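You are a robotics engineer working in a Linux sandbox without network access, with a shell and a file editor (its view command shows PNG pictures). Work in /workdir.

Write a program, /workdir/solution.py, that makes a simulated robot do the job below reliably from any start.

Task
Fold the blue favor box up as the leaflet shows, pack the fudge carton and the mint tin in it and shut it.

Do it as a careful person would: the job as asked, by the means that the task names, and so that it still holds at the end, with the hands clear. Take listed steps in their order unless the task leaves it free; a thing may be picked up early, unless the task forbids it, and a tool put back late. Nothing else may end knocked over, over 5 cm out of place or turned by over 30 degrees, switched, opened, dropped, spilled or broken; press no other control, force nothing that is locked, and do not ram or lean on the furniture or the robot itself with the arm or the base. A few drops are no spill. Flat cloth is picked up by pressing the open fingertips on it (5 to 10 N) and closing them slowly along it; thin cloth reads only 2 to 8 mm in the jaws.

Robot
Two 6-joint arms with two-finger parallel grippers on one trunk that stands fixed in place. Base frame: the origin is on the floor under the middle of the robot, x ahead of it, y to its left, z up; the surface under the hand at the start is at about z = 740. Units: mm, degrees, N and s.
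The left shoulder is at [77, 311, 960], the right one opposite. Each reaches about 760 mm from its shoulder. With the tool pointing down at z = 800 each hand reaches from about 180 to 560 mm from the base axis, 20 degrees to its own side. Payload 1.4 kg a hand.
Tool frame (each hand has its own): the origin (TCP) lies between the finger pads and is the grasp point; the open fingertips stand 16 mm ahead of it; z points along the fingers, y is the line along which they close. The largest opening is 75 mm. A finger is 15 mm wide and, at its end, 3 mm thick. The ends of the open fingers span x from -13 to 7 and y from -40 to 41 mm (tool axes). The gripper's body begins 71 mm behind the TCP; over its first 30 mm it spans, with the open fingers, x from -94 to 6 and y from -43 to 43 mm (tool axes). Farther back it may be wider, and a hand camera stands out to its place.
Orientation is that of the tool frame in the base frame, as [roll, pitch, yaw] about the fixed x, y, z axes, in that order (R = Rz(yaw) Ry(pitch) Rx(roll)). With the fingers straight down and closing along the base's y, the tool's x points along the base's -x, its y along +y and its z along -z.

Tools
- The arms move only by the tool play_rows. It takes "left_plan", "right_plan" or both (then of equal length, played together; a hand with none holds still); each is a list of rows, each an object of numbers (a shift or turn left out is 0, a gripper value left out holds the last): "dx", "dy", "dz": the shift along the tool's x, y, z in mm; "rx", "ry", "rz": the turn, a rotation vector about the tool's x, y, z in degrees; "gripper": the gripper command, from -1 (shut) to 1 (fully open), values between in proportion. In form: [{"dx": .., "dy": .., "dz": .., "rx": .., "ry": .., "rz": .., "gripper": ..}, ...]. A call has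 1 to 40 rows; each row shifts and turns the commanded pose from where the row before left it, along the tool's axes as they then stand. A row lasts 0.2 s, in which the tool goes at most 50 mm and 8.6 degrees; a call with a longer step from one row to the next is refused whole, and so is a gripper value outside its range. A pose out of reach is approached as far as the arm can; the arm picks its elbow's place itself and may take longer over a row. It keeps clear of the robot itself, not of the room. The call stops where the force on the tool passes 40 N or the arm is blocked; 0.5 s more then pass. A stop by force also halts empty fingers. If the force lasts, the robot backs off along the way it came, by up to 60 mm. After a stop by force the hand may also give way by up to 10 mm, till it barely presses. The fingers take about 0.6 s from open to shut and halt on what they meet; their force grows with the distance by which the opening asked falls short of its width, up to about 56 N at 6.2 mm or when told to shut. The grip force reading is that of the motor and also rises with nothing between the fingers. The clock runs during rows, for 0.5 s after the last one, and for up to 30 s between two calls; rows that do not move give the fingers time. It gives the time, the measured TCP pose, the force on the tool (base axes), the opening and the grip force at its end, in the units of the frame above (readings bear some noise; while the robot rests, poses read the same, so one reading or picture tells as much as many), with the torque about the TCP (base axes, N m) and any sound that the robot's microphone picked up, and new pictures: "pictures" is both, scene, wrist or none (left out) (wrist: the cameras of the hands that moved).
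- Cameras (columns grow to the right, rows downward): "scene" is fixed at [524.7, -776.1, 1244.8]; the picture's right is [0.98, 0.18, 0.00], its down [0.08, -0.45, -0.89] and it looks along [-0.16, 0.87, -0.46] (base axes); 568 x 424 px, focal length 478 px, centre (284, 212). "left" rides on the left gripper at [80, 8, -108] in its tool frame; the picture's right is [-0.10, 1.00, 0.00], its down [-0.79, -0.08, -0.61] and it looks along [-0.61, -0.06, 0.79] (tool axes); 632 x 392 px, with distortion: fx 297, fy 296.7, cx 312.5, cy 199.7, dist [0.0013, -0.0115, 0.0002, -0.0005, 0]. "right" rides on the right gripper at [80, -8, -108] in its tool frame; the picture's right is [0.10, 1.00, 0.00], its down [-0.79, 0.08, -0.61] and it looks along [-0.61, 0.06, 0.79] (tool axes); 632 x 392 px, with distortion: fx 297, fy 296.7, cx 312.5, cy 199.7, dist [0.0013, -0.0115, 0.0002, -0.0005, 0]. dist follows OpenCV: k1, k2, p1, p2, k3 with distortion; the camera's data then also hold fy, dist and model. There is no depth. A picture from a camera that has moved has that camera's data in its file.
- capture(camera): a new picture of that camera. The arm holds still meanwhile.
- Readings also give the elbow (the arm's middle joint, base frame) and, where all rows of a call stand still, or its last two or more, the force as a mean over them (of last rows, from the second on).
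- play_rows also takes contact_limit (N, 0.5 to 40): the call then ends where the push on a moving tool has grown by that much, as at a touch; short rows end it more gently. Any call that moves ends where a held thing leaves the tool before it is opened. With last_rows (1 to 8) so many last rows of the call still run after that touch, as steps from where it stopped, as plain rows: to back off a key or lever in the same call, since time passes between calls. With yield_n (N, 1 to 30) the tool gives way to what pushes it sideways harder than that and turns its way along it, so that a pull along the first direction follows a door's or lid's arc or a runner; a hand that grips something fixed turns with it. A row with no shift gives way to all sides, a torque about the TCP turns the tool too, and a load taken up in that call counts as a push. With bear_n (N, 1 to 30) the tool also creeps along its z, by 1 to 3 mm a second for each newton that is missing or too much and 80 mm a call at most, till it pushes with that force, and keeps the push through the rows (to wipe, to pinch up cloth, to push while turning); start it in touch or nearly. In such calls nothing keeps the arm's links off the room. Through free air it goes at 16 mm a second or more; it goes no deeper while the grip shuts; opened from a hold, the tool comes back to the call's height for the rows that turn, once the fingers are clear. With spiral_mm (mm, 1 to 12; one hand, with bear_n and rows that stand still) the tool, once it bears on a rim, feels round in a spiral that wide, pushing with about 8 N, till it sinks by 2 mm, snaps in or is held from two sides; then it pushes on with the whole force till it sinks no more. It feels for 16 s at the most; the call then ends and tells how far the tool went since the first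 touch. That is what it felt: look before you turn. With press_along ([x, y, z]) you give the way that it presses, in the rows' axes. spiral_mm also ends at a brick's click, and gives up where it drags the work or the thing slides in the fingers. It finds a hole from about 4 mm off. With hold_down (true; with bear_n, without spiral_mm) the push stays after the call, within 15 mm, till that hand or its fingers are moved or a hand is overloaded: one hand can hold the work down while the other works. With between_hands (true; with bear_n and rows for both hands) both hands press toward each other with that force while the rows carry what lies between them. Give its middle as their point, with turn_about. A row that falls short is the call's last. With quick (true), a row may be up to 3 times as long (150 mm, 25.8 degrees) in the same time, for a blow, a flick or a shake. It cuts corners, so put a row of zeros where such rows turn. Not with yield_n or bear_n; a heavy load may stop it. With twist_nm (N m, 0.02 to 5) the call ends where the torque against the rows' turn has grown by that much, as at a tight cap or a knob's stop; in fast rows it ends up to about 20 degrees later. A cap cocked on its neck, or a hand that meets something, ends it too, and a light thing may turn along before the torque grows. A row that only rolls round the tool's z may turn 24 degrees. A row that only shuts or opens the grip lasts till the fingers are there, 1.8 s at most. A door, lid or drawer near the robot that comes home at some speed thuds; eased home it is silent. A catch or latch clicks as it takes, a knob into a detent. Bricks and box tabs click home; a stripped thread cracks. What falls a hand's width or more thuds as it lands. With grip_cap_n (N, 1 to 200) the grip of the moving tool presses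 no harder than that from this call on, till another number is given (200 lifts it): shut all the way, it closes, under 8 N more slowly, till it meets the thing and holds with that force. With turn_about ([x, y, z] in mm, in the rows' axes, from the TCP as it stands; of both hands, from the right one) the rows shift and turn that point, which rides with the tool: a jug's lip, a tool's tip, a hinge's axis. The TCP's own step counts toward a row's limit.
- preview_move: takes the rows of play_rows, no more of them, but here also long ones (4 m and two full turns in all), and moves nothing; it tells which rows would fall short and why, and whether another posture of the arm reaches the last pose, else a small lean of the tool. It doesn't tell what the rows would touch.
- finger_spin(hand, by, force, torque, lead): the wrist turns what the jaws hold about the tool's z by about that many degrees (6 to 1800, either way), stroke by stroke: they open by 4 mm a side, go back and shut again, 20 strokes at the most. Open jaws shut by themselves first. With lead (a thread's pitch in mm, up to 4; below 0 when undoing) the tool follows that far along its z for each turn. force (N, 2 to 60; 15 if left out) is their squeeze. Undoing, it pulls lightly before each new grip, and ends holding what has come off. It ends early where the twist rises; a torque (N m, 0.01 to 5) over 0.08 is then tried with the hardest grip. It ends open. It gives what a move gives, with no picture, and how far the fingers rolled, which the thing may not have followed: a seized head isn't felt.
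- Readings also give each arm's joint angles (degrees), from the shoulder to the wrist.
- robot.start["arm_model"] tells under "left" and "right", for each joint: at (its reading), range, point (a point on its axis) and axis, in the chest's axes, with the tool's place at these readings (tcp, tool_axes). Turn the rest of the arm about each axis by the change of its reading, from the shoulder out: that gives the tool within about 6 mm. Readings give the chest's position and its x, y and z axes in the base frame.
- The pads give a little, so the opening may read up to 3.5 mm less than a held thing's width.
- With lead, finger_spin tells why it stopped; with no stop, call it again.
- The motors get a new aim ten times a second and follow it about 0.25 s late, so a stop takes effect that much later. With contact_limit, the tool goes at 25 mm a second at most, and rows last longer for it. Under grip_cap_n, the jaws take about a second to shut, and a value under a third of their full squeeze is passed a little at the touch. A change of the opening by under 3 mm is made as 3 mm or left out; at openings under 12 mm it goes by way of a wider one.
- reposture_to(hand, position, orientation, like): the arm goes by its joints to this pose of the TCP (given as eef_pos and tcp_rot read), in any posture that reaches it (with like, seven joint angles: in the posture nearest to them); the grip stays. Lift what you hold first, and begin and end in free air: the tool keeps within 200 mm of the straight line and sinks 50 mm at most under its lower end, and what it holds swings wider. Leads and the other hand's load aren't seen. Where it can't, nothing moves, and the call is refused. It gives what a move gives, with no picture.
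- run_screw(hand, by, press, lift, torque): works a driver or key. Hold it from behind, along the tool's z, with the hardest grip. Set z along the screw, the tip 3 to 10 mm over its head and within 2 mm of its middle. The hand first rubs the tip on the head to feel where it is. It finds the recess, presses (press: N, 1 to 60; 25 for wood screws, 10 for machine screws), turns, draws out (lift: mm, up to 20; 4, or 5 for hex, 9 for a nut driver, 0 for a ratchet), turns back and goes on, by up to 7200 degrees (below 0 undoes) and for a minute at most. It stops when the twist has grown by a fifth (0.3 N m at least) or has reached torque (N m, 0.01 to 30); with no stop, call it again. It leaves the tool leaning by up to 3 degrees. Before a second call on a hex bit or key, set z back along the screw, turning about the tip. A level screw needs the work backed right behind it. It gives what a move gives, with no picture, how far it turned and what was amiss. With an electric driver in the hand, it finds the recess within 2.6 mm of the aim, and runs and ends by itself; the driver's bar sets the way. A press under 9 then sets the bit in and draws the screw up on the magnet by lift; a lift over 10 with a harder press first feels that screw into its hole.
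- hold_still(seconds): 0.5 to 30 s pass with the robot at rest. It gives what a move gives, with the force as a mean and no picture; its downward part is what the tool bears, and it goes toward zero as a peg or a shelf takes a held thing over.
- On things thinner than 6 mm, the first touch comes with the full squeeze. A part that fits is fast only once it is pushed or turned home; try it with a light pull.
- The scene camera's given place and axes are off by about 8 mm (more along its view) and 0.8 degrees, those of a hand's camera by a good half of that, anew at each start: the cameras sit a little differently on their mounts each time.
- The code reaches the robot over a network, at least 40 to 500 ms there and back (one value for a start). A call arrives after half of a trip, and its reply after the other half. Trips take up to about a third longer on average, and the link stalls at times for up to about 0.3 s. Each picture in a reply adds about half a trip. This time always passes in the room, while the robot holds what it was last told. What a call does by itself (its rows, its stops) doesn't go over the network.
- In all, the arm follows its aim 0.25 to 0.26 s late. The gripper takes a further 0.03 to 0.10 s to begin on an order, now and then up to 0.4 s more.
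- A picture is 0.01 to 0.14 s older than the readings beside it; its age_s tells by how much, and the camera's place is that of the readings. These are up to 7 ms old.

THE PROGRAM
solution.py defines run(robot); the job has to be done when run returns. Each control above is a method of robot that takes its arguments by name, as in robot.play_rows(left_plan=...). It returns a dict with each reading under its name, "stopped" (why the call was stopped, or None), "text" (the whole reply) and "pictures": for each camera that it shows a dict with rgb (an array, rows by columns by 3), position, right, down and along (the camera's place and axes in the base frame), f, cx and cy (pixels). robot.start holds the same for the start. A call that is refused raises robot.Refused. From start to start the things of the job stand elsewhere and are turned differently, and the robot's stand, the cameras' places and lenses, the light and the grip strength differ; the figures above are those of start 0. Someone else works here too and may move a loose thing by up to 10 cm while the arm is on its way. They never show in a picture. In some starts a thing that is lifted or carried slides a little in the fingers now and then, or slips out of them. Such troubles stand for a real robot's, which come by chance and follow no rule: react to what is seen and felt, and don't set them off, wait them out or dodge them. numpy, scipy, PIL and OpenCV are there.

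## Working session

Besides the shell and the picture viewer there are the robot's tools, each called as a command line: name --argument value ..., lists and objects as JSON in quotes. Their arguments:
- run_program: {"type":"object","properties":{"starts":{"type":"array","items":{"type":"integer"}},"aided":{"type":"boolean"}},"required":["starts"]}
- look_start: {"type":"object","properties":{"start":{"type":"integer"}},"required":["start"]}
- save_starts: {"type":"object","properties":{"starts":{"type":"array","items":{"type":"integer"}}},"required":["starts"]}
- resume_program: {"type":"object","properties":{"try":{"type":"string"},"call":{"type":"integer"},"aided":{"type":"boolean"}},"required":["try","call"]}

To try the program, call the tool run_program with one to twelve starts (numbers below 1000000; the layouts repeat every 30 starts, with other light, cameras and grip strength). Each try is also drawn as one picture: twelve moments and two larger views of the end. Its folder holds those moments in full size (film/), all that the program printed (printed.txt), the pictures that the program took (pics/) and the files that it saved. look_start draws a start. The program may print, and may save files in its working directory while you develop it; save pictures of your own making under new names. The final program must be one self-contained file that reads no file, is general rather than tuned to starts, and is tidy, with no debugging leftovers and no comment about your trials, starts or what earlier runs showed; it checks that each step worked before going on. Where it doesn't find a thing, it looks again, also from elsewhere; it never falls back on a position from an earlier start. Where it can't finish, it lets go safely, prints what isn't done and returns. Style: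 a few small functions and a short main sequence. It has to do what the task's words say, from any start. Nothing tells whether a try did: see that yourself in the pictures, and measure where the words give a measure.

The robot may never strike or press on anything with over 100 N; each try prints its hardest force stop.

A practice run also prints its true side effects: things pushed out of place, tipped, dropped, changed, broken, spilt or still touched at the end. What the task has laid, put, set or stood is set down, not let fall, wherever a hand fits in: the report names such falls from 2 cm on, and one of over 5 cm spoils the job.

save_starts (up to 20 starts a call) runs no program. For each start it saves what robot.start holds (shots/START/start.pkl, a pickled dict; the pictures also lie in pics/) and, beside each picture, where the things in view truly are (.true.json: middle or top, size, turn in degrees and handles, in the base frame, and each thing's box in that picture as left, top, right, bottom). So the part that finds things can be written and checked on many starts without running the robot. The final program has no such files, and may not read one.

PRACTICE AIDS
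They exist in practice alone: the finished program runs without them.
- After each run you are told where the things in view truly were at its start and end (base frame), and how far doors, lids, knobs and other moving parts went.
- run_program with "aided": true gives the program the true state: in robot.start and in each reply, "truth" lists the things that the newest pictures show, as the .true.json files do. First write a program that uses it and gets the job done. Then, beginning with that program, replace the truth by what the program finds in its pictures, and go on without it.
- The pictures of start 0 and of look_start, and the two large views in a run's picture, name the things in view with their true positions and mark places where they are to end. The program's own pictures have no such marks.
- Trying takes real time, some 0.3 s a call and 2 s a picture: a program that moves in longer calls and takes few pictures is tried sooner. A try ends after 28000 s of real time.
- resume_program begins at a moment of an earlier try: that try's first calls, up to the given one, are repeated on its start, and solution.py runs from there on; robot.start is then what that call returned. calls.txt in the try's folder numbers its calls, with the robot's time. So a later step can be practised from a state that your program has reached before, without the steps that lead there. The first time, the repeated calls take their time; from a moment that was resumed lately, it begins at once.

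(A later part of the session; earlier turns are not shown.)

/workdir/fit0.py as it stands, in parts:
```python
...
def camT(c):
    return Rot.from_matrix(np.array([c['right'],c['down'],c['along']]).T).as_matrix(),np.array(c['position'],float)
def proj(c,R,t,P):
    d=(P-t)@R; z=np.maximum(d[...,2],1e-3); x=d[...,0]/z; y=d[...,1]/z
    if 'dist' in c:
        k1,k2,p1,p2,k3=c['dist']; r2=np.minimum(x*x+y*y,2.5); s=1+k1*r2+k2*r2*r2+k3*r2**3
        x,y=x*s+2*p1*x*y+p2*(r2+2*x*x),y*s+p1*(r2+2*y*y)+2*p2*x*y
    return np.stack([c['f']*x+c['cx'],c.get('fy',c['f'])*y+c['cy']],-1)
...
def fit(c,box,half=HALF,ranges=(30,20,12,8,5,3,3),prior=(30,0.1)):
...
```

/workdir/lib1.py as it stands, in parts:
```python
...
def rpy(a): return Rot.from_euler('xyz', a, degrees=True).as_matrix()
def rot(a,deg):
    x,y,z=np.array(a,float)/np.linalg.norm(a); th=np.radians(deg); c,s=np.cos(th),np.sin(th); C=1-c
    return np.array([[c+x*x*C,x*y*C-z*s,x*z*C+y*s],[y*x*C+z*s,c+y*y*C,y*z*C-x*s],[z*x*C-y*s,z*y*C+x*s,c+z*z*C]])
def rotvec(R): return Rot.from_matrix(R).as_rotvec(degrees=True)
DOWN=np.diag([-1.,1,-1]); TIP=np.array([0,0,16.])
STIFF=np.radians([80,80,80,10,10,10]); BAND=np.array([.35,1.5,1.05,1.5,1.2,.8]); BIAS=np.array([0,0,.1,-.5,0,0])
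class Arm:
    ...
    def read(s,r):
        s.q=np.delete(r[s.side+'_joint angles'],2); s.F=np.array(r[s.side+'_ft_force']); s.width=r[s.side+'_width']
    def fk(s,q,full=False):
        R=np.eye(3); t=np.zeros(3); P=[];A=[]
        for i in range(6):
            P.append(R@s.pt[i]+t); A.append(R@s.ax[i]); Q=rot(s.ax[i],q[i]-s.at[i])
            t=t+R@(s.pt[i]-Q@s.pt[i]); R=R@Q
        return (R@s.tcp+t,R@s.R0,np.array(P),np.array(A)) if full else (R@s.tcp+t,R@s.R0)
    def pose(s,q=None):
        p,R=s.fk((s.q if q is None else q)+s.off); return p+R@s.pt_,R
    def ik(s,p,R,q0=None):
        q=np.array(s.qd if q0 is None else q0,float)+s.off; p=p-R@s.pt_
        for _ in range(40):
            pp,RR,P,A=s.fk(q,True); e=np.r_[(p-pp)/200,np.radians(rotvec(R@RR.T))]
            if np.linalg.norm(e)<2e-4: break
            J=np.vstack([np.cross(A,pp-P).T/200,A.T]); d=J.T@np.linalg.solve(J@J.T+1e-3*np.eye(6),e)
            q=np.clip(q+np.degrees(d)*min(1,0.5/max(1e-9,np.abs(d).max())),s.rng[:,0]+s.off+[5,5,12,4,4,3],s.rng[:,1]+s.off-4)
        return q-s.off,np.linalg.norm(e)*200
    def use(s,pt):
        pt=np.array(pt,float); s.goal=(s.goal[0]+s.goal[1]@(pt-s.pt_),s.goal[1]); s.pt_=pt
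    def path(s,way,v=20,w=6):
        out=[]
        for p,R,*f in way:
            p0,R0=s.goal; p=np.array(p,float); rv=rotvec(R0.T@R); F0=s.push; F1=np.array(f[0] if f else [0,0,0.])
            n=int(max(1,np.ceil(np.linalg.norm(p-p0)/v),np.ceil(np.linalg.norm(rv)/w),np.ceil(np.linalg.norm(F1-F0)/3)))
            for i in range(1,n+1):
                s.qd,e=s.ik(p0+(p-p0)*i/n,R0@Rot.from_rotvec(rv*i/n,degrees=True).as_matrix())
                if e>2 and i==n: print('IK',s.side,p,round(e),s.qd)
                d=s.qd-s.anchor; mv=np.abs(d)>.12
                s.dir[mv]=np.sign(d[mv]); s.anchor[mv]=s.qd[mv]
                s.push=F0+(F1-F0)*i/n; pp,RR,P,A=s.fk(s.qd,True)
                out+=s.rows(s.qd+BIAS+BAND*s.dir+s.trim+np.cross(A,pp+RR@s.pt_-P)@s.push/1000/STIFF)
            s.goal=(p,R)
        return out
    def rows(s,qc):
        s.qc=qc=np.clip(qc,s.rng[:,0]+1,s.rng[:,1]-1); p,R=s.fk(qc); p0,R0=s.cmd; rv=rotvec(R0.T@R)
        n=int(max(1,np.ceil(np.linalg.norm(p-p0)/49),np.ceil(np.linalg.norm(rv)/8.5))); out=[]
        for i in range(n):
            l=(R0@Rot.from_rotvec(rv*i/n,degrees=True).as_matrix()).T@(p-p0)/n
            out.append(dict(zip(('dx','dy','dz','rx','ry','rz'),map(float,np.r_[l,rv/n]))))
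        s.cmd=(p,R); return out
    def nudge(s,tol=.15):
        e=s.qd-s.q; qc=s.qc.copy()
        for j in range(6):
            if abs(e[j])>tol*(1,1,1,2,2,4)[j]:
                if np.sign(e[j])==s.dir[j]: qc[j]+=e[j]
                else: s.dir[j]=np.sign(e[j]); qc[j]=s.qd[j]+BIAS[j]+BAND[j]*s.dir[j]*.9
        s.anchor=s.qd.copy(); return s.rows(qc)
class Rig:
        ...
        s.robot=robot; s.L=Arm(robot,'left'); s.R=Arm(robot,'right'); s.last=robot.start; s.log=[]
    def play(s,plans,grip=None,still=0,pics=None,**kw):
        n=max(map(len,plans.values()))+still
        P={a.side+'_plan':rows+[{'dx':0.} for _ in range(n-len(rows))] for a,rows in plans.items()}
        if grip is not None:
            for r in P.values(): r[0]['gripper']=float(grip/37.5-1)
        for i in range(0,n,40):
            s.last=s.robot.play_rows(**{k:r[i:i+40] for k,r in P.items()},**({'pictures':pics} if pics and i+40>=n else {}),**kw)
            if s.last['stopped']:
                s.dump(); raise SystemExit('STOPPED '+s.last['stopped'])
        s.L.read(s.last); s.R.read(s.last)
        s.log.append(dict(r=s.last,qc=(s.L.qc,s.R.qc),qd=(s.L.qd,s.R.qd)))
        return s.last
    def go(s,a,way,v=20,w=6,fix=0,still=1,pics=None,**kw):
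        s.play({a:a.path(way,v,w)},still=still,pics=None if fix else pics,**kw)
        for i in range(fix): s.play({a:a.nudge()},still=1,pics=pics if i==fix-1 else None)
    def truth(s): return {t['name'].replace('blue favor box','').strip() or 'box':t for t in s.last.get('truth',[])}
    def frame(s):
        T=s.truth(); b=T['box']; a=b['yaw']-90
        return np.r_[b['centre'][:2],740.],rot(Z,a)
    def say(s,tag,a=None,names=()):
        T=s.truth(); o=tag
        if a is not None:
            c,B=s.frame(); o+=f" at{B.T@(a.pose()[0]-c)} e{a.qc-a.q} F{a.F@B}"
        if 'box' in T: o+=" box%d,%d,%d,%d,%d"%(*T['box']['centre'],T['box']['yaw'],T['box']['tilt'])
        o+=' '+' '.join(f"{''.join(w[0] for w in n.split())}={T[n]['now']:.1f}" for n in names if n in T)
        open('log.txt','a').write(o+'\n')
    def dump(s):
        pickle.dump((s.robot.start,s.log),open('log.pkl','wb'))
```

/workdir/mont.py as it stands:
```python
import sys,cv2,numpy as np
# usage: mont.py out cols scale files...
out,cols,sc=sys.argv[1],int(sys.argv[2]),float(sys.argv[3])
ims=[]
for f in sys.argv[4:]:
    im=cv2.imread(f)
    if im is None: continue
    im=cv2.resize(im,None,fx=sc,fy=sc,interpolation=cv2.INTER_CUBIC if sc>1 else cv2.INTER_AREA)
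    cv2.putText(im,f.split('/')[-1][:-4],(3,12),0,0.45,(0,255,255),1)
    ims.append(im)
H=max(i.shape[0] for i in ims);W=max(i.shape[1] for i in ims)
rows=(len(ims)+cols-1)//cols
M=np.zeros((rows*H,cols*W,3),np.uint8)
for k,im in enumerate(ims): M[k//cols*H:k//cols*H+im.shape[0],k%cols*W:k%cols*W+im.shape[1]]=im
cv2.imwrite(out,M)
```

View /workdir/v/a.png

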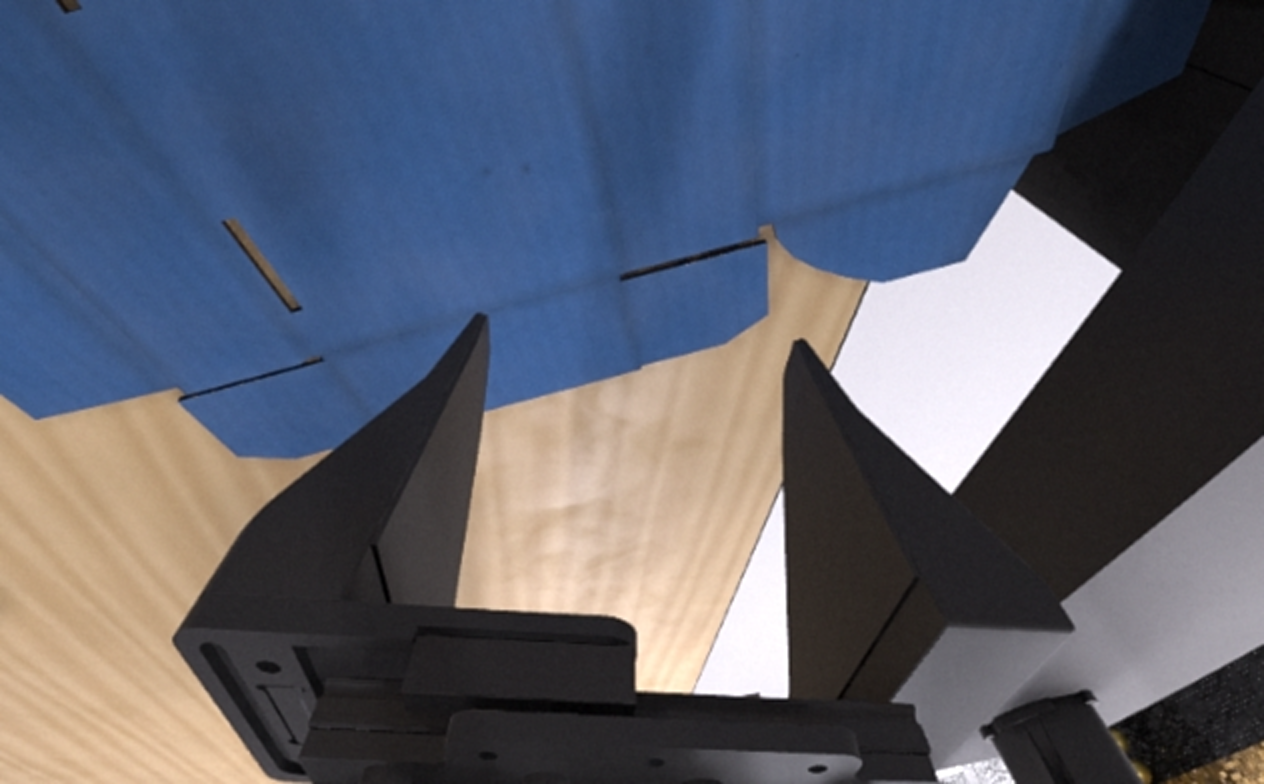

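```bash
cd /workdir && cat > body.py <<'EOF'
def run(robot):
    g=Rig(robot); L,R=g.L,g.R
    c,B=g.frame()
    for i,(x,y,z,yaw,tx,ty) in enumerate(((380,110,130,0,0,0),(380,110,90,-40,-10,0),(400,120,120,-70,-15,0),(330,140,100,20,0,-20),(420,130,60,10,-15,-10),(420,130,100,-20,10,0),(380,130,60,15,0,0))):
        P={}
        for a,sg in ((L,1),(R,-1)):
            P[a]=a.path([([x,c[1]+sg*y,740+z],rot(Z,sg*yaw)@rot(X,sg*tx)@rot(Y,ty)@DOWN)],40,8)
        g.play(P,still=4,pics='wrist'); g.say('x')
    g.dump()
EOF
cat lib1.py body.py > solution.py
```

```text
(no output)
```

run_program --starts '[0]' --aided true

```text
start 0: the program ran to its end; ended at 21 s after 7 calls; force stops 0; side effects: none; picture: runs/013_start0/film.png
truly, at the start (base frame, mm): blue favor box middle [403.0, -22.0, 741.0], turned 106.0 degrees; fudge carton middle [449.0, 230.0, 749.0], turned -125.0 degrees; blue favor box inside top [401.0, -22.0, 743.0], turned 106.0 degrees; mint tin middle [407.0, -253.0, 749.0], turned -165.0 degrees; blue favor box left lid wing middle [264.0, -165.0, 741.0], turned to 0.0 degrees (shut 90.0, open 0.0); blue favor box left back ear middle [349.0, -153.0, 741.0], turned to 0.0 degrees (shut 90.0, open 0.0); blue favor box lid middle [240.0, -67.0, 741.0], turned to -0.0 degrees (shut 90.0, open 0.0); blue favor box back wall middle [319.0, -45.0, 741.0], turned to -0.0 degrees (shut 90.0, open 0.0); blue favor box left side middle [433.0, -130.0, 741.0], turned to -0.0 degrees (shut 90.0, open 0.0); blue favor box lid flap middle [165.0, -88.0, 741.0], turned to -0.0 degrees (shut 90.0, open 0.0); blue favor box right lid wing middle [210.0, 29.0, 741.0], turned to 0.0 degrees (shut 90.0, open 0.0); blue favor box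 left front ear middle [517.0, -106.0, 741.0], turned to -0.0 degrees (shut 90.0, open 0.0); blue favor box right back ear middle [289.0, 63.0, 741.0], turned to 0.0 degrees (shut 90.0, open 0.0); blue favor box front wall middle [487.0, 1.0, 741.0], turned to -0.0 degrees (shut 90.0, open 0.0); blue favor box right side middle [373.0, 86.0, 741.0], turned to -0.0 degrees (shut 90.0, open 0.0); blue favor box wall top middle [515.0, 9.0, 741.0], turned to -0.0 degrees (shut 90.0, open 0.0)
truly, at the end (base frame, mm): blue favor box middle [403.0, -22.0, 741.0], turned 106.0 degrees; fudge carton middle [449.0, 230.0, 749.0], turned -125.0 degrees; blue favor box inside top [401.0, -22.0, 743.0], turned 106.0 degrees; mint tin middle [407.0, -253.0, 749.0], turned -165.0 degrees; blue favor box right side middle [373.0, 86.0, 741.0], turned to -0.0 degrees (shut 90.0, open 0.0); blue favor box left back ear middle [349.0, -153.0, 741.0], turned to 0.0 degrees (shut 90.0, open 0.0); blue favor box left side middle [433.0, -130.0, 741.0], turned to -0.0 degrees (shut 90.0, open 0.0); blue favor box right front ear middle [457.0, 109.0, 741.0], turned to -0.0 degrees (shut 90.0, open 0.0); blue favor box right back ear middle [289.0, 63.0, 741.0], turned to 0.0 degrees (shut 90.0, open 0.0); blue favor box left lid wing middle [264.0, -165.0, 741.0], turned to 0.0 degrees (shut 90.0, open 0.0); blue favor box back wall middle [319.0, -45.0, 741.0], turned to -0.0 degrees (shut 90.0, open 0.0); blue favor box left front ear middle [517.0, -106.0, 741.0], turned to -0.0 degrees (shut 90.0, open 0.0); blue favor box front wall middle [487.0, 1.0, 741.0], turned to -0.0 degrees (shut 90.0, open 0.0); blue favor box lid middle [240.0, -67.0, 741.0], turned to -0.0 degrees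 (shut 90.0, open 0.0); blue favor box wall top middle [515.0, 9.0, 741.0], turned to -0.0 degrees (shut 90.0, open 0.0); blue favor box inner wall middle [542.0, 17.0, 741.0], turned to -0.0 degrees (shut 90.0, open 0.0)
truly, parts that move: blue favor box left lid wing turns from 90 (shut) to 0 (open) degrees: 0 at the start, 0 to 0 on the way, 0 at the end; blue favor box left back ear turns from 90 (shut) to 0 (open) degrees: 0 at the start, 0 to 0 on the way, 0 at the end; blue favor box lid turns from 90 (shut) to 0 (open) degrees: -0 at the start, -0 to -0 on the way, -0 at the end; blue favor box back wall turns from 90 (shut) to 0 (open) degrees: -0 at the start, -0 to -0 on the way, -0 at the end; blue favor box left side turns from 90 (shut) to 0 (open) degrees: -0 at the start, -0 to -0 on the way, -0 at the end; blue favor box lid flap turns from 90 (shut) to 0 (open) degrees: -0 at the start, -0 to -0 on the way, -0 at the end; blue favor box right lid wing turns from 90 (shut) to 0 (open) degrees: 0 at the start, 0 to 0 on the way, 0 at the end; blue favor box left front ear turns from 90 (shut) to 0 (open) degrees: -0 at the start, -0 to -0 on the way, -0 at the end
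```

```bash
cd /workdir && cat > cal1.py <<'EOF'
import pickle,sys,types
from fit0 import *
exec(open('lib1.py').read())
from scipy.optimize import least_squares
np.set_printoptions(precision=2,suppress=True,linewidth=200)
st,log=pickle.load(open(sys.argv[1],'rb'))
rb=types.SimpleNamespace(start=st)
box=np.array([403,-22,np.radians(15.6)])
for side in('left','right'):
    A=Arm(rb,side); D=[]
    for e in log:
        r=e['r']
        if side in (r.get('pictures') or {}):
            c=r['pictures'][side]; R,t,n,m,_=fit(c,box); R0,t0=camT(c); q=np.delete(r[side+'_joint angles'],2)
            p,Rt=A.fk(q); D.append((q,Rt.T@(t0-p),Rt.T@R0,t,R)); print(side,n,round(m,2),t-t0,rotvec(R@R0.T))
    def res(x):
        o=[]
        for q,ct,cR,t,R in D:
            p,Rt=A.fk(q+x[:6]); o+=list((p+Rt@(ct+x[6:9])-t)/2)+list(rotvec(Rt@Rot.from_rotvec(x[9:],degrees=True).as_matrix()@cR@R.T)/.4)
        return np.r_[o,x/[3,3,3,4,4,4,3,3,3,.4,.4,.4]]
    s=least_squares(res,np.zeros(12)); print(s.x, (s.fun[:-12].reshape(-1,6)*[2,2,2,.4,.4,.4]).std(0))
    c=[e['r']['pictures'][side] for e in log if side in (e['r'].get('pictures') or {})][2]
    q,ct,cR,t,R=D[0]; im=cv2.resize(c['rgb'][100:260,200:440,::-1],None,fx=4,fy=4,interpolation=cv2.INTER_CUBIC)
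    for (tt,RR,col) in ((ct,cR,(0,0,255)),(ct+s.x[6:9],Rot.from_rotvec(s.x[9:],degrees=True).as_matrix()@cR,(0,255,0))):
        for p in proj(c,RR,tt,np.array([[7,37.5,16],[7,-37.5,16],[-7,37.5,16],[-7,-37.5,16.]])): cv2.circle(im,tuple(((p-[200,100]+.5)*4).astype(int)),3,col,-1)
    cv2.imwrite(f'v/{side}.png',im)
EOF
python3 cal1.py runs/013_start0/log.pkl && python3 mont.py v/a.png 2 0.7 v/left.png v/right.png
```

```text
left 129 0.1 [11.13 -3.46 -6.07] [1.56 0.59 1.45]
left 174 0.17 [ 7.3  -5.43 -7.45] [1.24 1.13 1.06]
left 182 0.19 [ 0.13 -8.15 -5.49] [1.72 0.33 0.97]
left 105 0.1 [12.83  3.41 -2.34] [0.87 1.04 1.55]
left 111 0.15 [11.34 -1.51 -2.28] [1.   1.74 1.55]
left 101 0.07 [11.03 -4.42 -5.58] [1.22 0.72 1.81]
left 90 0.11 [11.79 -0.51 -5.82] [1.48 1.45 1.28]
[-0.29  1.47 -1.11  0.85  0.46  1.1  -8.14 -0.64  2.11 -0.37  0.23 -0.01] [1.01 1.54 1.27 0.18 0.27 0.21]
right 165 0.15 [  7.26 -12.85   7.  ] [-0.87  2.19  3.57]
right 153 0.16 [ 15.48 -11.07   3.68] [-0.11  1.65  3.41]
right 186 0.21 [20.24 -5.81  0.15] [0.83 1.46 3.37]
right 113 0.19 [  0.69 -17.98  -1.76] [-1.81  2.14  3.64]
right 111 0.11 [  2.47 -12.45   3.98] [-1.35  1.56  3.21]
right 114 0.12 [ 11.95 -12.25   8.67] [-0.67  2.48  3.12]
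right 99 0.18 [  1.04 -13.53   1.04] [-0.68  1.32  3.93]
[-0.39  1.63 -2.47  2.85 -0.   -4.14 -1.02 -5.64 -1.17 -0.16 -0.05  0.18] [1.93 2.31 3.8  0.29 0.32 0.24]
```

View /workdir/v/a.png

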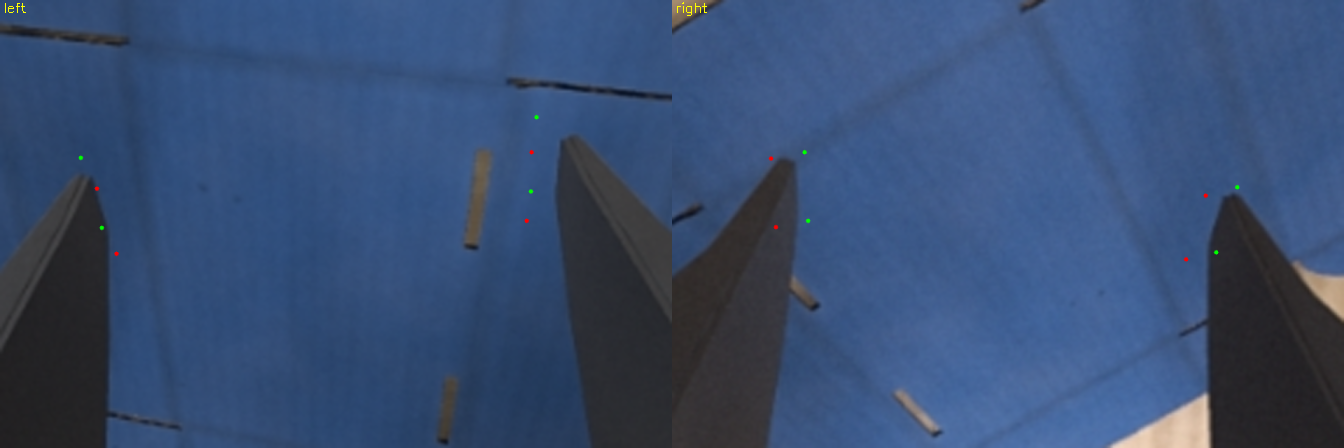

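```bash
cd /workdir && python3 - <<'EOF'
s=open('cal1.py').read()
s=s.replace("        return np.r_[o,x/[3,3,3,4,4,4,3,3,3,.4,.4,.4]]","""        tp={'left':[(229.9,162.4),(403.4,148.4)],'right':[(240.6,155.9),(399.1,169.1)]}[side]
        o2=(proj(c,Rot.from_rotvec(x[9:12],degrees=True).as_matrix()@cR,ct+x[6:9],np.array([[6.5,-38.7,16],[6.5,38.7,16]]))-tp).ravel()/.5
        return np.r_[o,o2,x/[3,3,3,4,4,4,3,3,3,.4,.4,.4,3,3,3,.3,.3,.3]]""")
s=s.replace("p,Rt=A.fk(q+x[:6]); o+=","p,Rt=A.fk(q+x[:6]); Q=Rot.from_rotvec(x[15:],degrees=True).as_matrix(); p=Q@(p-A.pt[0])+A.pt[0]+x[12:15]; Rt=Q@Rt; o+=").replace("Rt@Rot.from_rotvec(x[9:],","Rt@Rot.from_rotvec(x[9:12],").replace("np.zeros(12)","np.zeros(18)").replace("[:-12]","[:-22]").replace("s.x[9:],","s.x[9:12],")
s=s.replace("if side in (r.get","if side in (r.get").replace("print(side,n,round(m,2),t-t0,rotvec(R@R0.T))","")
s=s.replace("D.append((q,Rt.T@(t0-p),Rt.T@R0,t,R));","D.append((q,Rt.T@(t0-p),Rt.T@R0,t,R))")
open('cal1.py','w').write(s)
EOF
python3 cal1.py runs/013_start0/log.pkl; sed -i 's/3,3,3,.3,.3,.3\]\]/.1,.1,.1,.01,.01,.01]]/' cal1.py;  python3 cal1.py runs/013_start0/log.pkl
```

```text
[-0.45  0.51 -0.06  0.73  0.57  0.55 -8.18 -3.36  7.34 -0.21  0.29 -0.36  2.55 -1.08  2.79 -0.    0.03  0.  ] [1.17 1.28 1.55 0.2  0.3  0.21]
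[-0.35 -0.07  0.18  1.86  0.01 -4.05 -0.12 -3.57 -1.03 -0.15 -0.08  0.11  8.87  1.46  0.13  0.03  0.1  -0.  ] [1.65 1.56 2.85 0.28 0.32 0.24]
[-0.47  0.84 -1.23  1.53  0.6   0.51 -8.32 -3.31  7.24 -0.19  0.36 -0.36  0.01 -0.    0.    0.    0.    0.  ] [1.61 1.57 1.57 0.21 0.3  0.2 ]
[-0.61  1.61 -2.46  2.77  0.1  -4.29 -0.46 -3.92 -1.16 -0.28  0.06  0.08  0.02  0.    0.    0.    0.   -0.  ] [2.46 2.38 3.65 0.33 0.33 0.24]
```

```bash
cd /workdir && python3 - <<'EOF'
s=open('lib1.py').read()
a=s.index("    def path(s,way"); b=s.index("    def rows(s,qc)")
s=s[:a]+'''    def steps(s,p,R,F,v,w):
        return int(max(1,np.ceil(np.linalg.norm(p-s.goal[0])/v),np.ceil(np.linalg.norm(rotvec(s.goal[1].T@R))/w),np.ceil(np.linalg.norm(F-s.push)/3)))
    def step(s,p,R,F,k):
        p0,R0=s.goal; s.goal=(p0+(p-p0)*k,R0@Rot.from_rotvec(rotvec(R0.T@R)*k,degrees=True).as_matrix()); s.push=s.push+(F-s.push)*k
        s.qd,e=s.ik(*s.goal)
        if e>2 and k==1: open('log.txt','a').write(f'IK {s.side} {p} {e:.0f} {s.qd}\\n')
        d=s.qd-s.anchor; mv=np.abs(d)>.12
        s.dir[mv]=np.sign(d[mv]); s.anchor[mv]=s.qd[mv]
        pp,RR,P,A=s.fk(s.qd,True)
        return s.rows(s.qd+BIAS+BAND*s.dir+s.trim+np.cross(A,pp+RR@s.pt_-P)@s.push/1000/STIFF)
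'''+s[b:]
a=s.index("    def play(s,plans"); b=s.index("    def truth(s)")
s=s[:a]+'''    def play(s,plans,grip=None,still=0,pics=None,**kw):
        n=max(map(len,plans.values()))+still
        P={a.side+'_plan':rows+[{'dx':0.} for _ in range(n-len(rows))] for a,rows in plans.items()}
        for a,w in (grip or {}).items(): P[a.side+'_plan'][0]['gripper']=float(w/37.5-1)
        for i in range(0,n,40):
            s.last=s.robot.play_rows(**{k:r[i:i+40] for k,r in P.items()},**({'pictures':pics} if pics and i+40>=n else {}),**kw)
            if s.last['stopped']:
                s.dump(); raise SystemExit('STOPPED '+s.last['stopped'])
        s.L.read(s.last); s.R.read(s.last)
        s.log.append(dict(r=s.last,qc=(s.L.qc,s.R.qc),qd=(s.L.qd,s.R.qd)))
        return s.last
    def go(s,ways,v=20,w=6,fix=0,still=1,pics=None,grip=None,**kw):
        P={a:[] for a in ways}
        for i in range(max(map(len,ways.values()))):
            now={a:(np.array(y[i][0],float),y[i][1],np.array(y[i][2] if len(y[i])>2 else [0,0,0.])) for a,y in ways.items() if i<len(y)}
            n=max(a.steps(*x,v,w) for a,x in now.items())
            for j in range(n):
                for a,x in now.items(): P[a]+=a.step(*x,1/(n-j))
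                m=max(map(len,P.values()))
                for r in P.values(): r+=[{'dx':0.} for _ in range(m-len(r))]
        s.play(P,grip,still,None if fix else pics,**kw)
        for i in range(fix): s.play({a:a.nudge() for a in ways},still=1,pics=pics if i==fix-1 else None)
'''+s[b:]
s=s.replace('''        if a is not None:
            c,B=s.frame(); o+=f" at{B.T@(a.pose()[0]-c)} e{a.qc-a.q} F{a.F@B}"''','''        for a in a or ():
            c,B=s.frame(); o+=f" {a.side[0]}{B.T@(a.pose()[0]-c)} F{np.round(a.F@B)}"''')
s+='''def start0(robot):
    g=Rig(robot); g.L.off=np.array([-0.47,0.84,-1.23,1.53,0.6,0.51]); g.R.off=np.array([-0.61,1.61,-2.46,2.77,0.1,-4.29])
    for a in (g.L,g.R): a.goal=a.pose()
    return g,g.L,g.R
'''
open('lib1.py','w').write(s)
EOF
cat > body.py <<'EOF'
def run(robot):
    g,L,R=start0(robot)
    c,B=g.frame(); W=lambda u,v,z:c+B@[u,v,z]
    N=['right side','left side']; S={L:1,R:-1}
    Rf=lambda s,th=7:B@rot(Z,-s*10)@rot(X,-s*th)@rot(Y,8)@DOWN
    arc=lambda s,a,r=51.3:W(0,s*(86.5+r*np.cos(np.radians(a))),r*np.sin(np.radians(a)))
    def frc(s,a,n):
        t=.5+min(3,a/8); a=np.radians(a); return B@[0,-s*(n*np.cos(a)+t*np.sin(a)),t*np.cos(a)-n*np.sin(a)]
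    both=lambda f,**k:g.go({a:f(s) for a,s in S.items()},**k)
    for a,s in S.items(): a.use([-6,s*37.5,16])
    both(lambda s:[(W(0,s*155,100),Rf(s)),(W(0,s*155,25),Rf(s))],v=40,w=8)
    both(lambda s:[(W(0,s*155,0),Rf(s),-2*Z)],v=8); g.say('down',S,N)
    both(lambda s:[(arc(s,0),Rf(s),-2*Z-B@Y*s*2),(arc(s,0),Rf(s),-2*Z-B@Y*s*12)],v=5); g.say('in',S,N)
    for a in (10,20,30,40,50,60):
        both(lambda s:[(arc(s,a),Rf(s),frc(s,a,12))],v=5,still=0); g.say(f'arc {a}',S,N)
    g.go({a:[(*a.goal,a.push)] for a in S},pics='both')
    both(lambda s:[(arc(s,60,55),Rf(s)),(arc(s,60,80),Rf(s))],v=10); g.say('off',S,N)
    g.last=robot.hold_still(seconds=5); g.say('5s',S,N)
    g.dump()
EOF
cat lib1.py body.py > solution.py
```

```text
(no output)
```

run_program --starts '[0]' --aided true

```text
start 0: the program crashed; ended at 14 s after 9 calls; force stops 0; side effects: fv box right side is still touched; fv box left side is still touched; picture: runs/014_start0/film.png
truly, at the start (base frame, mm): blue favor box middle [403.0, -22.0, 741.0], turned 106.0 degrees; fudge carton middle [449.0, 230.0, 749.0], turned -125.0 degrees; blue favor box inside top [401.0, -22.0, 743.0], turned 106.0 degrees; mint tin middle [407.0, -253.0, 749.0], turned -165.0 degrees; blue favor box left lid wing middle [264.0, -165.0, 741.0], turned to 0.0 degrees (shut 90.0, open 0.0); blue favor box left back ear middle [349.0, -153.0, 741.0], turned to 0.0 degrees (shut 90.0, open 0.0); blue favor box lid middle [240.0, -67.0, 741.0], turned to -0.0 degrees (shut 90.0, open 0.0); blue favor box back wall middle [319.0, -45.0, 741.0], turned to -0.0 degrees (shut 90.0, open 0.0); blue favor box left side middle [433.0, -130.0, 741.0], turned to -0.0 degrees (shut 90.0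, open 0.0); blue favor box lid flap middle [165.0, -88.0, 741.0], turned to -0.0 degrees (shut 90.0, open 0.0); blue favor box right lid wing middle [210.0, 29.0, 741.0], turned to 0.0 degrees (shut 90.0, open 0.0); blue favor box left front ear middle [517.0, -106.0, 741.0], turned to -0.0 degrees (shut 90.0, open 0.0); blue favor box right back ear middle [289.0, 63.0, 741.0], turned to 0.0 degrees (shut 90.0, open 0.0); blue favor box front wall middle [487.0, 1.0, 741.0], turned to -0.0 degrees (shut 90.0, open 0.0); blue favor box right side middle [373.0, 86.0, 741.0], turned to -0.0 degrees (shut 90.0, open 0.0); blue favor box wall top middle [515.0, 9.0, 741.0], turned to -0.0 degrees (shut 90.0, open 0.0)
truly, at the end (base frame, mm): blue favor box middle [400.0, -19.0, 757.0], turned 109.0 degrees; fudge carton middle [449.0, 230.0, 749.0], turned -125.0 degrees; blue favor box inside top [398.0, -19.0, 759.0], turned 109.0 degrees; mint tin middle [407.0, -253.0, 749.0], turned -165.0 degrees; blue favor box left side middle [436.0, -125.0, 755.0], turned to -0.1 degrees (shut 90.0, open 0.0); blue favor box right side middle [363.0, 87.0, 759.0], turned to 0.0 degrees (shut 90.0, open 0.0); blue favor box right back ear middle [281.0, 59.0, 754.0], turned to 0.0 degrees (shut 90.0, open 0.0); blue favor box left back ear middle [354.0, -153.0, 750.0], turned to 0.0 degrees (shut 90.0, open 0.0); blue favor box left front ear middle [518.0, -97.0, 761.0], turned to 0.0 degrees (shut 90.0, open 0.0); blue favor box right front ear middle [446.0, 115.0, 765.0], turned to 0.0 degrees (shut 90.0, open 0.0); blue favor box back wall middle [317.0, -47.0, 752.0], turned to -0.4 degrees (shut 90.0, open 0.0); blue favor box front wall middle [482.0, 9.0, 763.0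], turned to -0.0 degrees (shut 90.0, open 0.0); blue favor box wall top middle [509.0, 19.0, 764.0], turned to -0.0 degrees (shut 90.0, open 0.0); blue favor box right lid wing middle [204.0, 21.0, 748.0], turned to 0.0 degrees (shut 90.0, open 0.0); blue favor box left lid wing middle [269.0, -169.0, 745.0], turned to 0.0 degrees (shut 90.0, open 0.0); blue favor box inner wall middle [536.0, 28.0, 766.0], turned to -0.0 degrees (shut 90.0, open 0.0)
truly, parts that move: blue favor box left lid wing turns from 90 (shut) to 0 (open) degrees: 0 at the start, 0 to 0 on the way, 0 at the end; blue favor box left back ear turns from 90 (shut) to 0 (open) degrees: 0 at the start, 0 to 0 on the way, 0 at the end; blue favor box lid turns from 90 (shut) to 0 (open) degrees: -0 at the start, -0 to -0 on the way, -0 at the end; blue favor box back wall turns from 90 (shut) to 0 (open) degrees: -0 at the start, -0.4 to -0 on the way, -0.4 at the end; blue favor box left side turns from 90 (shut) to 0 (open) degrees: -0 at the start, -0.1 to -0 on the way, -0.1 at the end; blue favor box lid flap turns from 90 (shut) to 0 (open) degrees: -0 at the start, -0 to -0 on the way, -0 at the end; blue favor box right lid wing turns from 90 (shut) to 0 (open) degrees: 0 at the start, 0 to 0 on the way, 0 at the end; blue favor box left front ear turns from 90 (shut) to 0 (open) degrees: -0 at the start, -0 to -0 on the way, 0 at the end
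STOPPED stopped in row 2 (left hand): the arm was blocked (hand on something outside); the commanded pose is now the measured one
```

```bash
cd /workdir && cat $(ls -d runs/* | tail -1)/log.txt
```

```text
down l[ -2.5 156.2  -0.9] F[ 4. -1.  9.] r[  -0.8 -156.9   -3.5] F[1. 1. 6.] box403,-22,741,106,0 rs=-0.0 ls=-0.0
in l[ -0.3 131.2   0.4] F[-4. 18.  3.] r[  -0.6 -132.3   -2.2] F[ -7. -12.   1.] box400,-15,742,107,0 rs=0.0 ls=-0.1
arc 10 l[ -0.3 131.3   4.1] F[-1. 14. -3.] r[   0.1 -131.     1.3] F[  1. -12.  -4.] box400,-17,743,106,0 rs=0.0 ls=-0.1
arc 20 l[ -1.2 130.7   6.4] F[ 1. 13. -5.] r[   0.  -132.     5.7] F[ -1. -12.  -4.] box399,-17,747,105,0 rs=0.0 ls=-0.1
arc 30 l[ -2.5 130.8  10.3] F[-1. 14. -4.] r[   1.  -131.4   10.3] F[  1. -13.  -4.] box400,-17,751,106,1 rs=0.0 ls=-0.1
arc 40 l[ -0.1 131.   15.7] F[-0. 15. -4.] r[  -0.4 -130.7   12.3] F[  0. -14.  -4.] box399,-18,754,108,2 rs=0.0 ls=-0.1
arc 50 l[  0.  131.6  17.9] F[-1. 15. -3.] r[  -0.  -130.1   13.6] F[ -1. -14.  -3.] box399,-19,756,109,3 rs=0.0 ls=-0.1
```

```bash
cd /workdir && cat > t.py <<'EOF'
import pickle,sys,types,glob
exec(open('lib1.py').read())
st,log=pickle.load(open(sorted(glob.glob('runs/*/log.pkl'))[-1],'rb'))
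rb=types.SimpleNamespace(start=st)
A=[Arm(rb,'left'),Arm(rb,'right')]
for e in log:
    o=''
    for a,qc in zip(A,e['qc']):
        q=np.delete(e['r'][a.side+'_joint angles'],2); p,R=a.fk(q); pc,Rc=a.fk(qc)
        o+=f"  {np.round(pc-p)} {np.linalg.norm(pc-p):.0f} r{np.linalg.norm(rotvec(Rc@R.T)):.0f} {qc-q}"
    print(o)
EOF
python3 t.py; tail -3 runs/014_start0/calls.txt | cut -c1-400
```

```text
  [ 0. -7. -4.] 8 r1 [ 0.4  0.8 -0.3 -0.9 -1.1  1.2]  [  2.   4. -11.] 12 r1 [-0.   1.8 -0.8 -1.2 -1.1 -0.3]
  [ -4.  -3. -16.] 16 r1 [ 0.3  2.1  0.8 -2.6 -0.8  0.9]  [ -4.   1. -17.] 18 r1 [-0.   2.   0.6 -1.9 -1.2 -0.5]
  [ 35. -70.  15.] 80 r17 [  2.3   0.7  -3.3 -12.4  -9.4   2.6]  [-20.  53.  -0.] 57 r12 [  3.1   1.8  -1.3  -1.3 -11.8   2.2]
  [ 40. -75.  47.] 97 r20 [  2.4  -3.5  -3.3 -11.2  -9.7   2.8]  [-11.  60.  31.] 68 r12 [  3.2  -2.3  -1.8  -0.4 -11.9   2.4]
  [ 40. -78.  51.] 101 r20 [  2.7  -3.9  -3.7 -10.7  -9.6   3. ]  [-9. 64. 33.] 73 r13 [  3.5  -2.6  -1.8  -1.  -12.3   2.5]
  [ 42. -79.  51.] 103 r20 [  2.7  -3.8  -4.  -11.1  -9.2   3.2]  [-14.  66.  32.] 75 r13 [  3.9  -2.7  -1.3  -1.1 -12.5   2.8]
  [ 44. -77.  46.] 100 r20 [  2.7  -3.3  -4.2 -11.5  -8.4   3. ]  [-16.  67.  31.] 76 r13 [  4.2  -2.4  -1.6  -0.6 -12.2   3.1]
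  [ 39. -72.  20.] 84 r16 [  2.8   0.5  -5.4 -10.4  -7.3   3.1]  [-18.  68.  30.] 77 r12 [  4.5  -2.1  -1.9  -0.2 -12.    3.2]
7 11.6 s play_rows
8 12.7 s play_rows
9 13.5 s play_rows
```

```bash
cd /workdir && python3 - <<'EOF'
s=open('lib1.py').read()
s=s.replace("""                s.dump(); raise SystemExit('STOPPED '+s.last['stopped'])
""","""                open('log.txt','a').write('STOP '+s.last['stopped']+'\\n')
                for a in plans:
                    a.read(s.last); a.cmd=(np.array(s.last[a.side+'_eef_pos']),rpy(s.last[a.side+'_tcp_rot'])); a.goal=a.pose(); a.qd=a.q.copy(); a.anchor=a.q.copy(); a.push=np.zeros(3)
                break
""")
open('lib1.py','w').write(s)
EOF
cat > body.py <<'EOF'
def run(robot):
    g,L,R=start0(robot)
    c,B=g.frame(); W=lambda u,v,z:c+B@[u,v,z]
    N=['right side','left side']; S={L:1,R:-1}
    Rf=lambda s,th=7:B@rot(Z,-s*10)@rot(X,-s*th)@rot(Y,5)@DOWN
    arc=lambda s,a,r=51.3:W(0,s*(86.5+r*np.cos(np.radians(a))),r*np.sin(np.radians(a)))
    def frc(s,a,n):
        t=min(3,a/4); a=np.radians(a); return B@[0,-s*(n*np.cos(a)+t*np.sin(a)),t*np.cos(a)-n*np.sin(a)]
    both=lambda f,**k:g.go({a:f(s) for a,s in S.items()},**k)
    for a,s in S.items(): a.use([-6,s*31,16])
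    both(lambda s:[(W(0,s*155,100),Rf(s)),(W(0,s*155,25),Rf(s))],v=40,w=8,grip={L:62,R:62})
    both(lambda s:[(W(0,s*155,0),Rf(s),-2*Z)],v=8); g.say('down',S,N)
    both(lambda s:[(arc(s,0),Rf(s),-2*Z-B@Y*s*2),(arc(s,0),Rf(s),-2*Z-B@Y*s*9)],v=5); g.say('in',S,N)
    for a,th in ((5,-3),(10,-8),(15,-12),(20,-15),(30,-10),(40,-5),(50,0),(60,0)):
        both(lambda s:[(arc(s,a),Rf(s,th),frc(s,a,9))],v=5,still=0); g.say(f'arc {a}',S,N)
    g.go({a:[(*a.goal,a.push)] for a in S},pics='both'); g.say('pic',S,N)
    both(lambda s:[(arc(s,60,55),Rf(s)),(arc(s,60,80),Rf(s))],v=10); g.say('off',S,N)
    g.last=robot.hold_still(seconds=5); g.say('5s',S,N)
    g.dump()
EOF
cat lib1.py body.py > solution.py
```

```text
(no output)
```

run_program --starts '[0]' --aided true

```text
start 0: the program ran to its end; ended at 24 s after 14 calls; force stops 0; side effects: none; picture: runs/015_start0/film.png
truly, at the start (base frame, mm): blue favor box middle [403.0, -22.0, 741.0], turned 106.0 degrees; fudge carton middle [449.0, 230.0, 749.0], turned -125.0 degrees; blue favor box inside top [401.0, -22.0, 743.0], turned 106.0 degrees; mint tin middle [407.0, -253.0, 749.0], turned -165.0 degrees; blue favor box left lid wing middle [264.0, -165.0, 741.0], turned to 0.0 degrees (shut 90.0, open 0.0); blue favor box left back ear middle [349.0, -153.0, 741.0], turned to 0.0 degrees (shut 90.0, open 0.0); blue favor box lid middle [240.0, -67.0, 741.0], turned to -0.0 degrees (shut 90.0, open 0.0); blue favor box back wall middle [319.0, -45.0, 741.0], turned to -0.0 degrees (shut 90.0, open 0.0); blue favor box left side middle [433.0, -130.0, 741.0], turned to -0.0 degrees (shut 90.0, open 0.0); blue favor box lid flap middle [165.0, -88.0, 741.0], turned to -0.0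 degrees (shut 90.0, open 0.0); blue favor box right lid wing middle [210.0, 29.0, 741.0], turned to 0.0 degrees (shut 90.0, open 0.0); blue favor box left front ear middle [517.0, -106.0, 741.0], turned to -0.0 degrees (shut 90.0, open 0.0); blue favor box right back ear middle [289.0, 63.0, 741.0], turned to 0.0 degrees (shut 90.0, open 0.0); blue favor box front wall middle [487.0, 1.0, 741.0], turned to -0.0 degrees (shut 90.0, open 0.0); blue favor box right side middle [373.0, 86.0, 741.0], turned to -0.0 degrees (shut 90.0, open 0.0); blue favor box wall top middle [515.0, 9.0, 741.0], turned to -0.0 degrees (shut 90.0, open 0.0)
truly, at the end (base frame, mm): blue favor box middle [405.0, -19.0, 742.0], turned 106.0 degrees; fudge carton middle [449.0, 230.0, 749.0], turned -125.0 degrees; blue favor box inside top [404.0, -19.0, 743.0], turned 106.0 degrees; mint tin middle [407.0, -253.0, 749.0], turned -165.0 degrees; blue favor box left side middle [437.0, -126.0, 742.0], turned to 0.5 degrees (shut 90.0, open 0.0); blue favor box right side middle [374.0, 89.0, 742.0], turned to 0.1 degrees (shut 90.0, open 0.0); blue favor box right back ear middle [291.0, 64.0, 742.0], turned to 0.0 degrees (shut 90.0, open 0.0); blue favor box left back ear middle [354.0, -151.0, 742.0], turned to 0.0 degrees (shut 90.0, open 0.0); blue favor box left front ear middle [521.0, -102.0, 742.0], turned to 0.0 degrees (shut 90.0, open 0.0); blue favor box right front ear middle [458.0, 113.0, 742.0], turned to 0.0 degrees (shut 90.0, open 0.0); blue favor box back wall middle [322.0, -43.0, 742.0], turned to 0.0 degrees (shut 90.0, open 0.0); blue favor box right lid wing middle [212.0, 29.0, 742.0], turned to 0.2 degrees (shut 90.0, open 0.0); blue favor box front wall middle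 [489.0, 6.0, 742.0], turned to -0.0 degrees (shut 90.0, open 0.0); blue favor box left lid wing middle [269.0, -164.0, 742.0], turned to 0.0 degrees (shut 90.0, open 0.0); blue favor box wall top middle [517.0, 14.0, 742.0], turned to -0.0 degrees (shut 90.0, open 0.0); blue favor box lid middle [243.0, -66.0, 742.0], turned to -0.0 degrees (shut 90.0, open 0.0)
truly, parts that move: blue favor box left lid wing turns from 90 (shut) to 0 (open) degrees: 0 at the start, 0 to 0 on the way, 0 at the end; blue favor box left back ear turns from 90 (shut) to 0 (open) degrees: 0 at the start, 0 to 0 on the way, 0 at the end; blue favor box lid turns from 90 (shut) to 0 (open) degrees: -0 at the start, -0 to -0 on the way, -0 at the end; blue favor box back wall turns from 90 (shut) to 0 (open) degrees: -0 at the start, -0 to 0.2 on the way, 0 at the end; blue favor box left side turns from 90 (shut) to 0 (open) degrees: -0 at the start, -0 to 5.2 on the way, 0.5 at the end; blue favor box lid flap turns from 90 (shut) to 0 (open) degrees: -0 at the start, -0 to -0 on the way, -0 at the end; blue favor box right lid wing turns from 90 (shut) to 0 (open) degrees: 0 at the start, 0 to 0.2 on the way, 0.2 at the end; blue favor box left front ear turns from 90 (shut) to 0 (open) degrees: -0 at the start, -0 to -0 on the way, 0 at the end
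```

```bash
cd /workdir && cat $(ls -d runs/* | tail -1)/log.txt; python3 t.py
```

```text
down l[ -2.7 156.6  -0.6] F[ 2. -0.  9.] r[  -1.  -156.5   -3.7] F[1. 1. 6.] box403,-22,741,106,0 rs=-0.0 ls=-0.0
in l[ -4.3 131.9   0.5] F[-4. 13.  3.] r[   2.9 -131.8   -3. ] F[ -8. -10.   2.] box402,-19,742,106,0 rs=0.0 ls=-0.0
STOP stopped in row 2 (left hand): the arm was blocked (hand on something outside); the commanded pose is now the measured one
arc 5 l[ -2.7 136.5   0.5] F[ 5. -4.  2.] r[   1.1 -137.8   -1.9] F[-5. -0.  1.] box403,-20,741,106,0 rs=0.0 ls=0.0
arc 10 l[ -6.7 133.1   5.9] F[-3. 13.  2.] r[   2.3 -133.1    7.1] F[-3. -8. -4.] box405,-18,743,106,1 rs=7.7 ls=5.0
STOP stopped in row 1 (left hand): the arm was blocked (hand on something outside); the commanded pose is now the measured one
arc 15 l[ -6.7 135.1   6.8] F[0. 1. 0.] r[   2.9 -135.9    7. ] F[ 0. -1. -0.] box405,-18,743,106,1 rs=7.9 ls=5.2
STOP stopped in row 2 (left hand): the arm was blocked (hand on something outside); the commanded pose is now the measured one
arc 20 l[ -5.9 137.6   8. ] F[ 2. -3. -1.] r[   3.5 -137.3    7.6] F[-0.  1.  0.] box405,-19,742,106,0 rs=0.1 ls=0.5
arc 30 l[ -1.2 112.1  12.9] F[-3.  5.  1.] r[   3.3 -116.8   10.2] F[-1. -1. -3.] box405,-19,742,106,0 rs=0.1 ls=0.5
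arc 40 l[  0.9 104.4  15.1] F[ 4. -5. -1.] r[  -1.2 -111.2   10.6] F[-0.  0. -3.] box405,-19,742,106,0 rs=0.1 ls=0.5
arc 50 l[  1.9 103.   21.5] F[ 5. -5. -2.] r[  -3.2 -108.6   15.7] F[-1.  1. -3.] box405,-19,742,106,0 rs=0.1 ls=0.5
arc 60 l[ -0.5 100.   25.4] F[-4.  6.  1.] r[  -4.9 -102.8   17.1] F[-0. -1. -3.] box405,-19,742,106,0 rs=0.1 ls=0.5
pic l[ -1.5 101.1  25.4] F[-4.  6.  1.] r[  -4.9 -102.8   17.1] F[-1. -2. -3.] box405,-19,742,106,0 rs=0.1 ls=0.5
off l[-12.8 161.7  63.2] F[ 3. -5. -2.] r[  -3.1 -161.2   61.5] F[-1.  1. -3.] box405,-19,742,106,0 rs=0.1 ls=0.5
5s l[-12.8 161.7  63.2] F[ 3. -5. -2.] r[  -3.1 -161.2   61.5] F[-1.  1. -3.] box405,-19,742,106,0 rs=0.1 ls=0.5
  [ 1. -7. -4.] 8 r2 [ 0.3  0.9 -0.3 -1.  -1.1  1.5]  [  0.   3. -11.] 11 r1 [-0.1  1.7 -0.3 -1.1 -1.2 -0.5]
  [ -5.  -3. -15.] 16 r1 [ 0.2  2.2  0.7 -2.3 -0.8  1.2]  [ -4.   1. -16.] 17 r2 [-0.2  2.2  0.2 -1.3 -1.3 -0.5]
  [ 27. -50.   8.] 58 r12 [ 1.6  1.2 -2.9 -8.6 -6.6  2.1]  [-9. 46. -4.] 47 r9 [ 2.5  1.8 -1.2 -2.9 -9.2  1.7]
  [ 30. -56.   6.] 64 r7 [ 4.3  3.3 -8.8 -2.4  0.5  4.7]  [-6. 50. 11.] 52 r5 [ 5.6 -1.9  0.2 -3.2 -1.1  5. ]
  [ 31. -55.   3.] 63 r8 [ 3.6  3.9 -9.6 -2.1 -0.1  4.4]  [-15.  40.  -6.] 43 r2 [ 4.5  1.3 -1.3 -0.8 -2.2  4.5]
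  [ 31. -60.   1.] 67 r6 [  5.    6.5 -14.3   2.1   2.6   6.3]  [-16.  45.  -6.] 48 r2 [ 6.3  1.6 -2.  -0.3  1.2  6.3]
  [ 30. -63.  -2.] 70 r6 [  6.    8.5 -17.6   4.8   4.3   7.6]  [-18.  49.  -7.] 53 r4 [ 7.5  2.2 -2.8  0.2  3.1  7.7]
  [ 22. -43.   3.] 48 r5 [ 2.9  4.1 -9.4  0.5  0.5  3.9]  [-6. 38. 21.] 44 r4 [ 3.5 -2.  -1.9  0.8 -2.3  4. ]
  [ 25. -43.  22.] 55 r8 [ 2.3  0.3 -6.5 -1.7 -1.4  2. ]  [-4. 37. 25.] 45 r5 [ 3.3 -2.4 -2.   0.8 -3.1  2.3]
  [ 23. -41.  21.] 52 r7 [ 2.3  0.1 -5.5 -2.2 -1.4  2.2]  [-4. 37. 25.] 44 r5 [ 3.2 -2.5 -1.7  0.4 -3.1  2.2]
  [ 12. -39.   3.] 41 r3 [ 3.1  3.9 -8.1  1.3 -0.3  4. ]  [-5. 39. 25.] 47 r4 [ 3.9 -2.  -2.5  1.  -1.9  3.9]
  [ 14. -40.   4.] 42 r3 [ 3.1  3.8 -8.   0.9 -0.3  4. ]  [-5. 39. 25.] 47 r4 [ 3.9 -2.  -2.5  1.  -1.9  3.9]
  [ 12. -29.  15.] 35 r5 [ 2.4 -0.7 -3.2 -1.1 -1.3  2.4]  [-3. 26. 22.] 35 r3 [ 3.2 -3.  -0.4  0.1 -0.4  2.4]
```

```bash
cd /workdir && cat > body.py <<'EOF'
def run(robot):
    g,L,R=start0(robot)
    N=[]; S={L:1,R:-1}
    both=lambda f,**k:g.go({a:f(s) for a,s in S.items()},**k)
    for a,s in S.items(): a.use([-6,s*31,16])
    def err(a):
        p=np.array(g.last[a.side+'_eef_pos']); return f"{np.linalg.norm(a.cmd[0]-p):.0f}/{np.linalg.norm(rotvec(a.cmd[1]@rpy(g.last[a.side+'_tcp_rot']).T)):.0f}"
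    def W_(t): open('log.txt','a').write(t+'\n')
    for mode in ('slow','calls','fast','bear'):
        c,B=g.frame(); W=lambda u,v,z:c+B@[u,v,z]
        Rf=lambda s,th=7:B@rot(Z,-s*10)@rot(X,-s*th)@rot(Y,5)@DOWN
        both(lambda s:[(W(0,s*155,25),Rf(s))],v=40,w=8,grip={L:62,R:62})
        both(lambda s:[(W(0,s*155,0),Rf(s),-2*Z),(W(0,s*137.8,0),Rf(s),-2*Z-B@Y*s*2)],v=8)
        W_(mode)
        if mode=='slow':
            both(lambda s:[(W(0,s*137.8,0),Rf(s),-2*Z-B@Y*s*(2+.35*i)) for i in range(39)]); W_(g.last['text'][:600])
        if mode=='calls':
            for i in range(16):
                both(lambda s:[(W(0,s*137.8,0),Rf(s),-2*Z-B@Y*s*(3+i))],still=4); W_(f"{3+i} {err(L)} {err(R)} {L.F@B} {R.F@B}")
                if g.last['stopped']: break
        if mode=='fast':
            both(lambda s:[(W(0,s*137.8,0),Rf(s),-2*Z-B@Y*s*12)],still=0); W_(f"{err(L)} {err(R)} {L.F@B} {R.F@B}")
            g.last=robot.hold_still(seconds=3); W_(f"{g.last['stopped']} {err(L)} {err(R)}")
            g.play({L:[],R:[]},still=20); W_(f"{err(L)} {err(R)}")
        if mode=='bear':
            for i in range(3):
                try:
                    g.play({L:[],R:[]},still=15,bear_n=12,between_hands=True); W_(g.last['text'][:500]); g.say('b',S)
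                except robot.Refused as e: W_(str(e))
            break
        both(lambda s:[(W(0,s*155,0),Rf(s)),(W(0,s*155,25),Rf(s))])
    g.dump()
EOF
cat lib1.py body.py > solution.py
```

```text
(no output)
```

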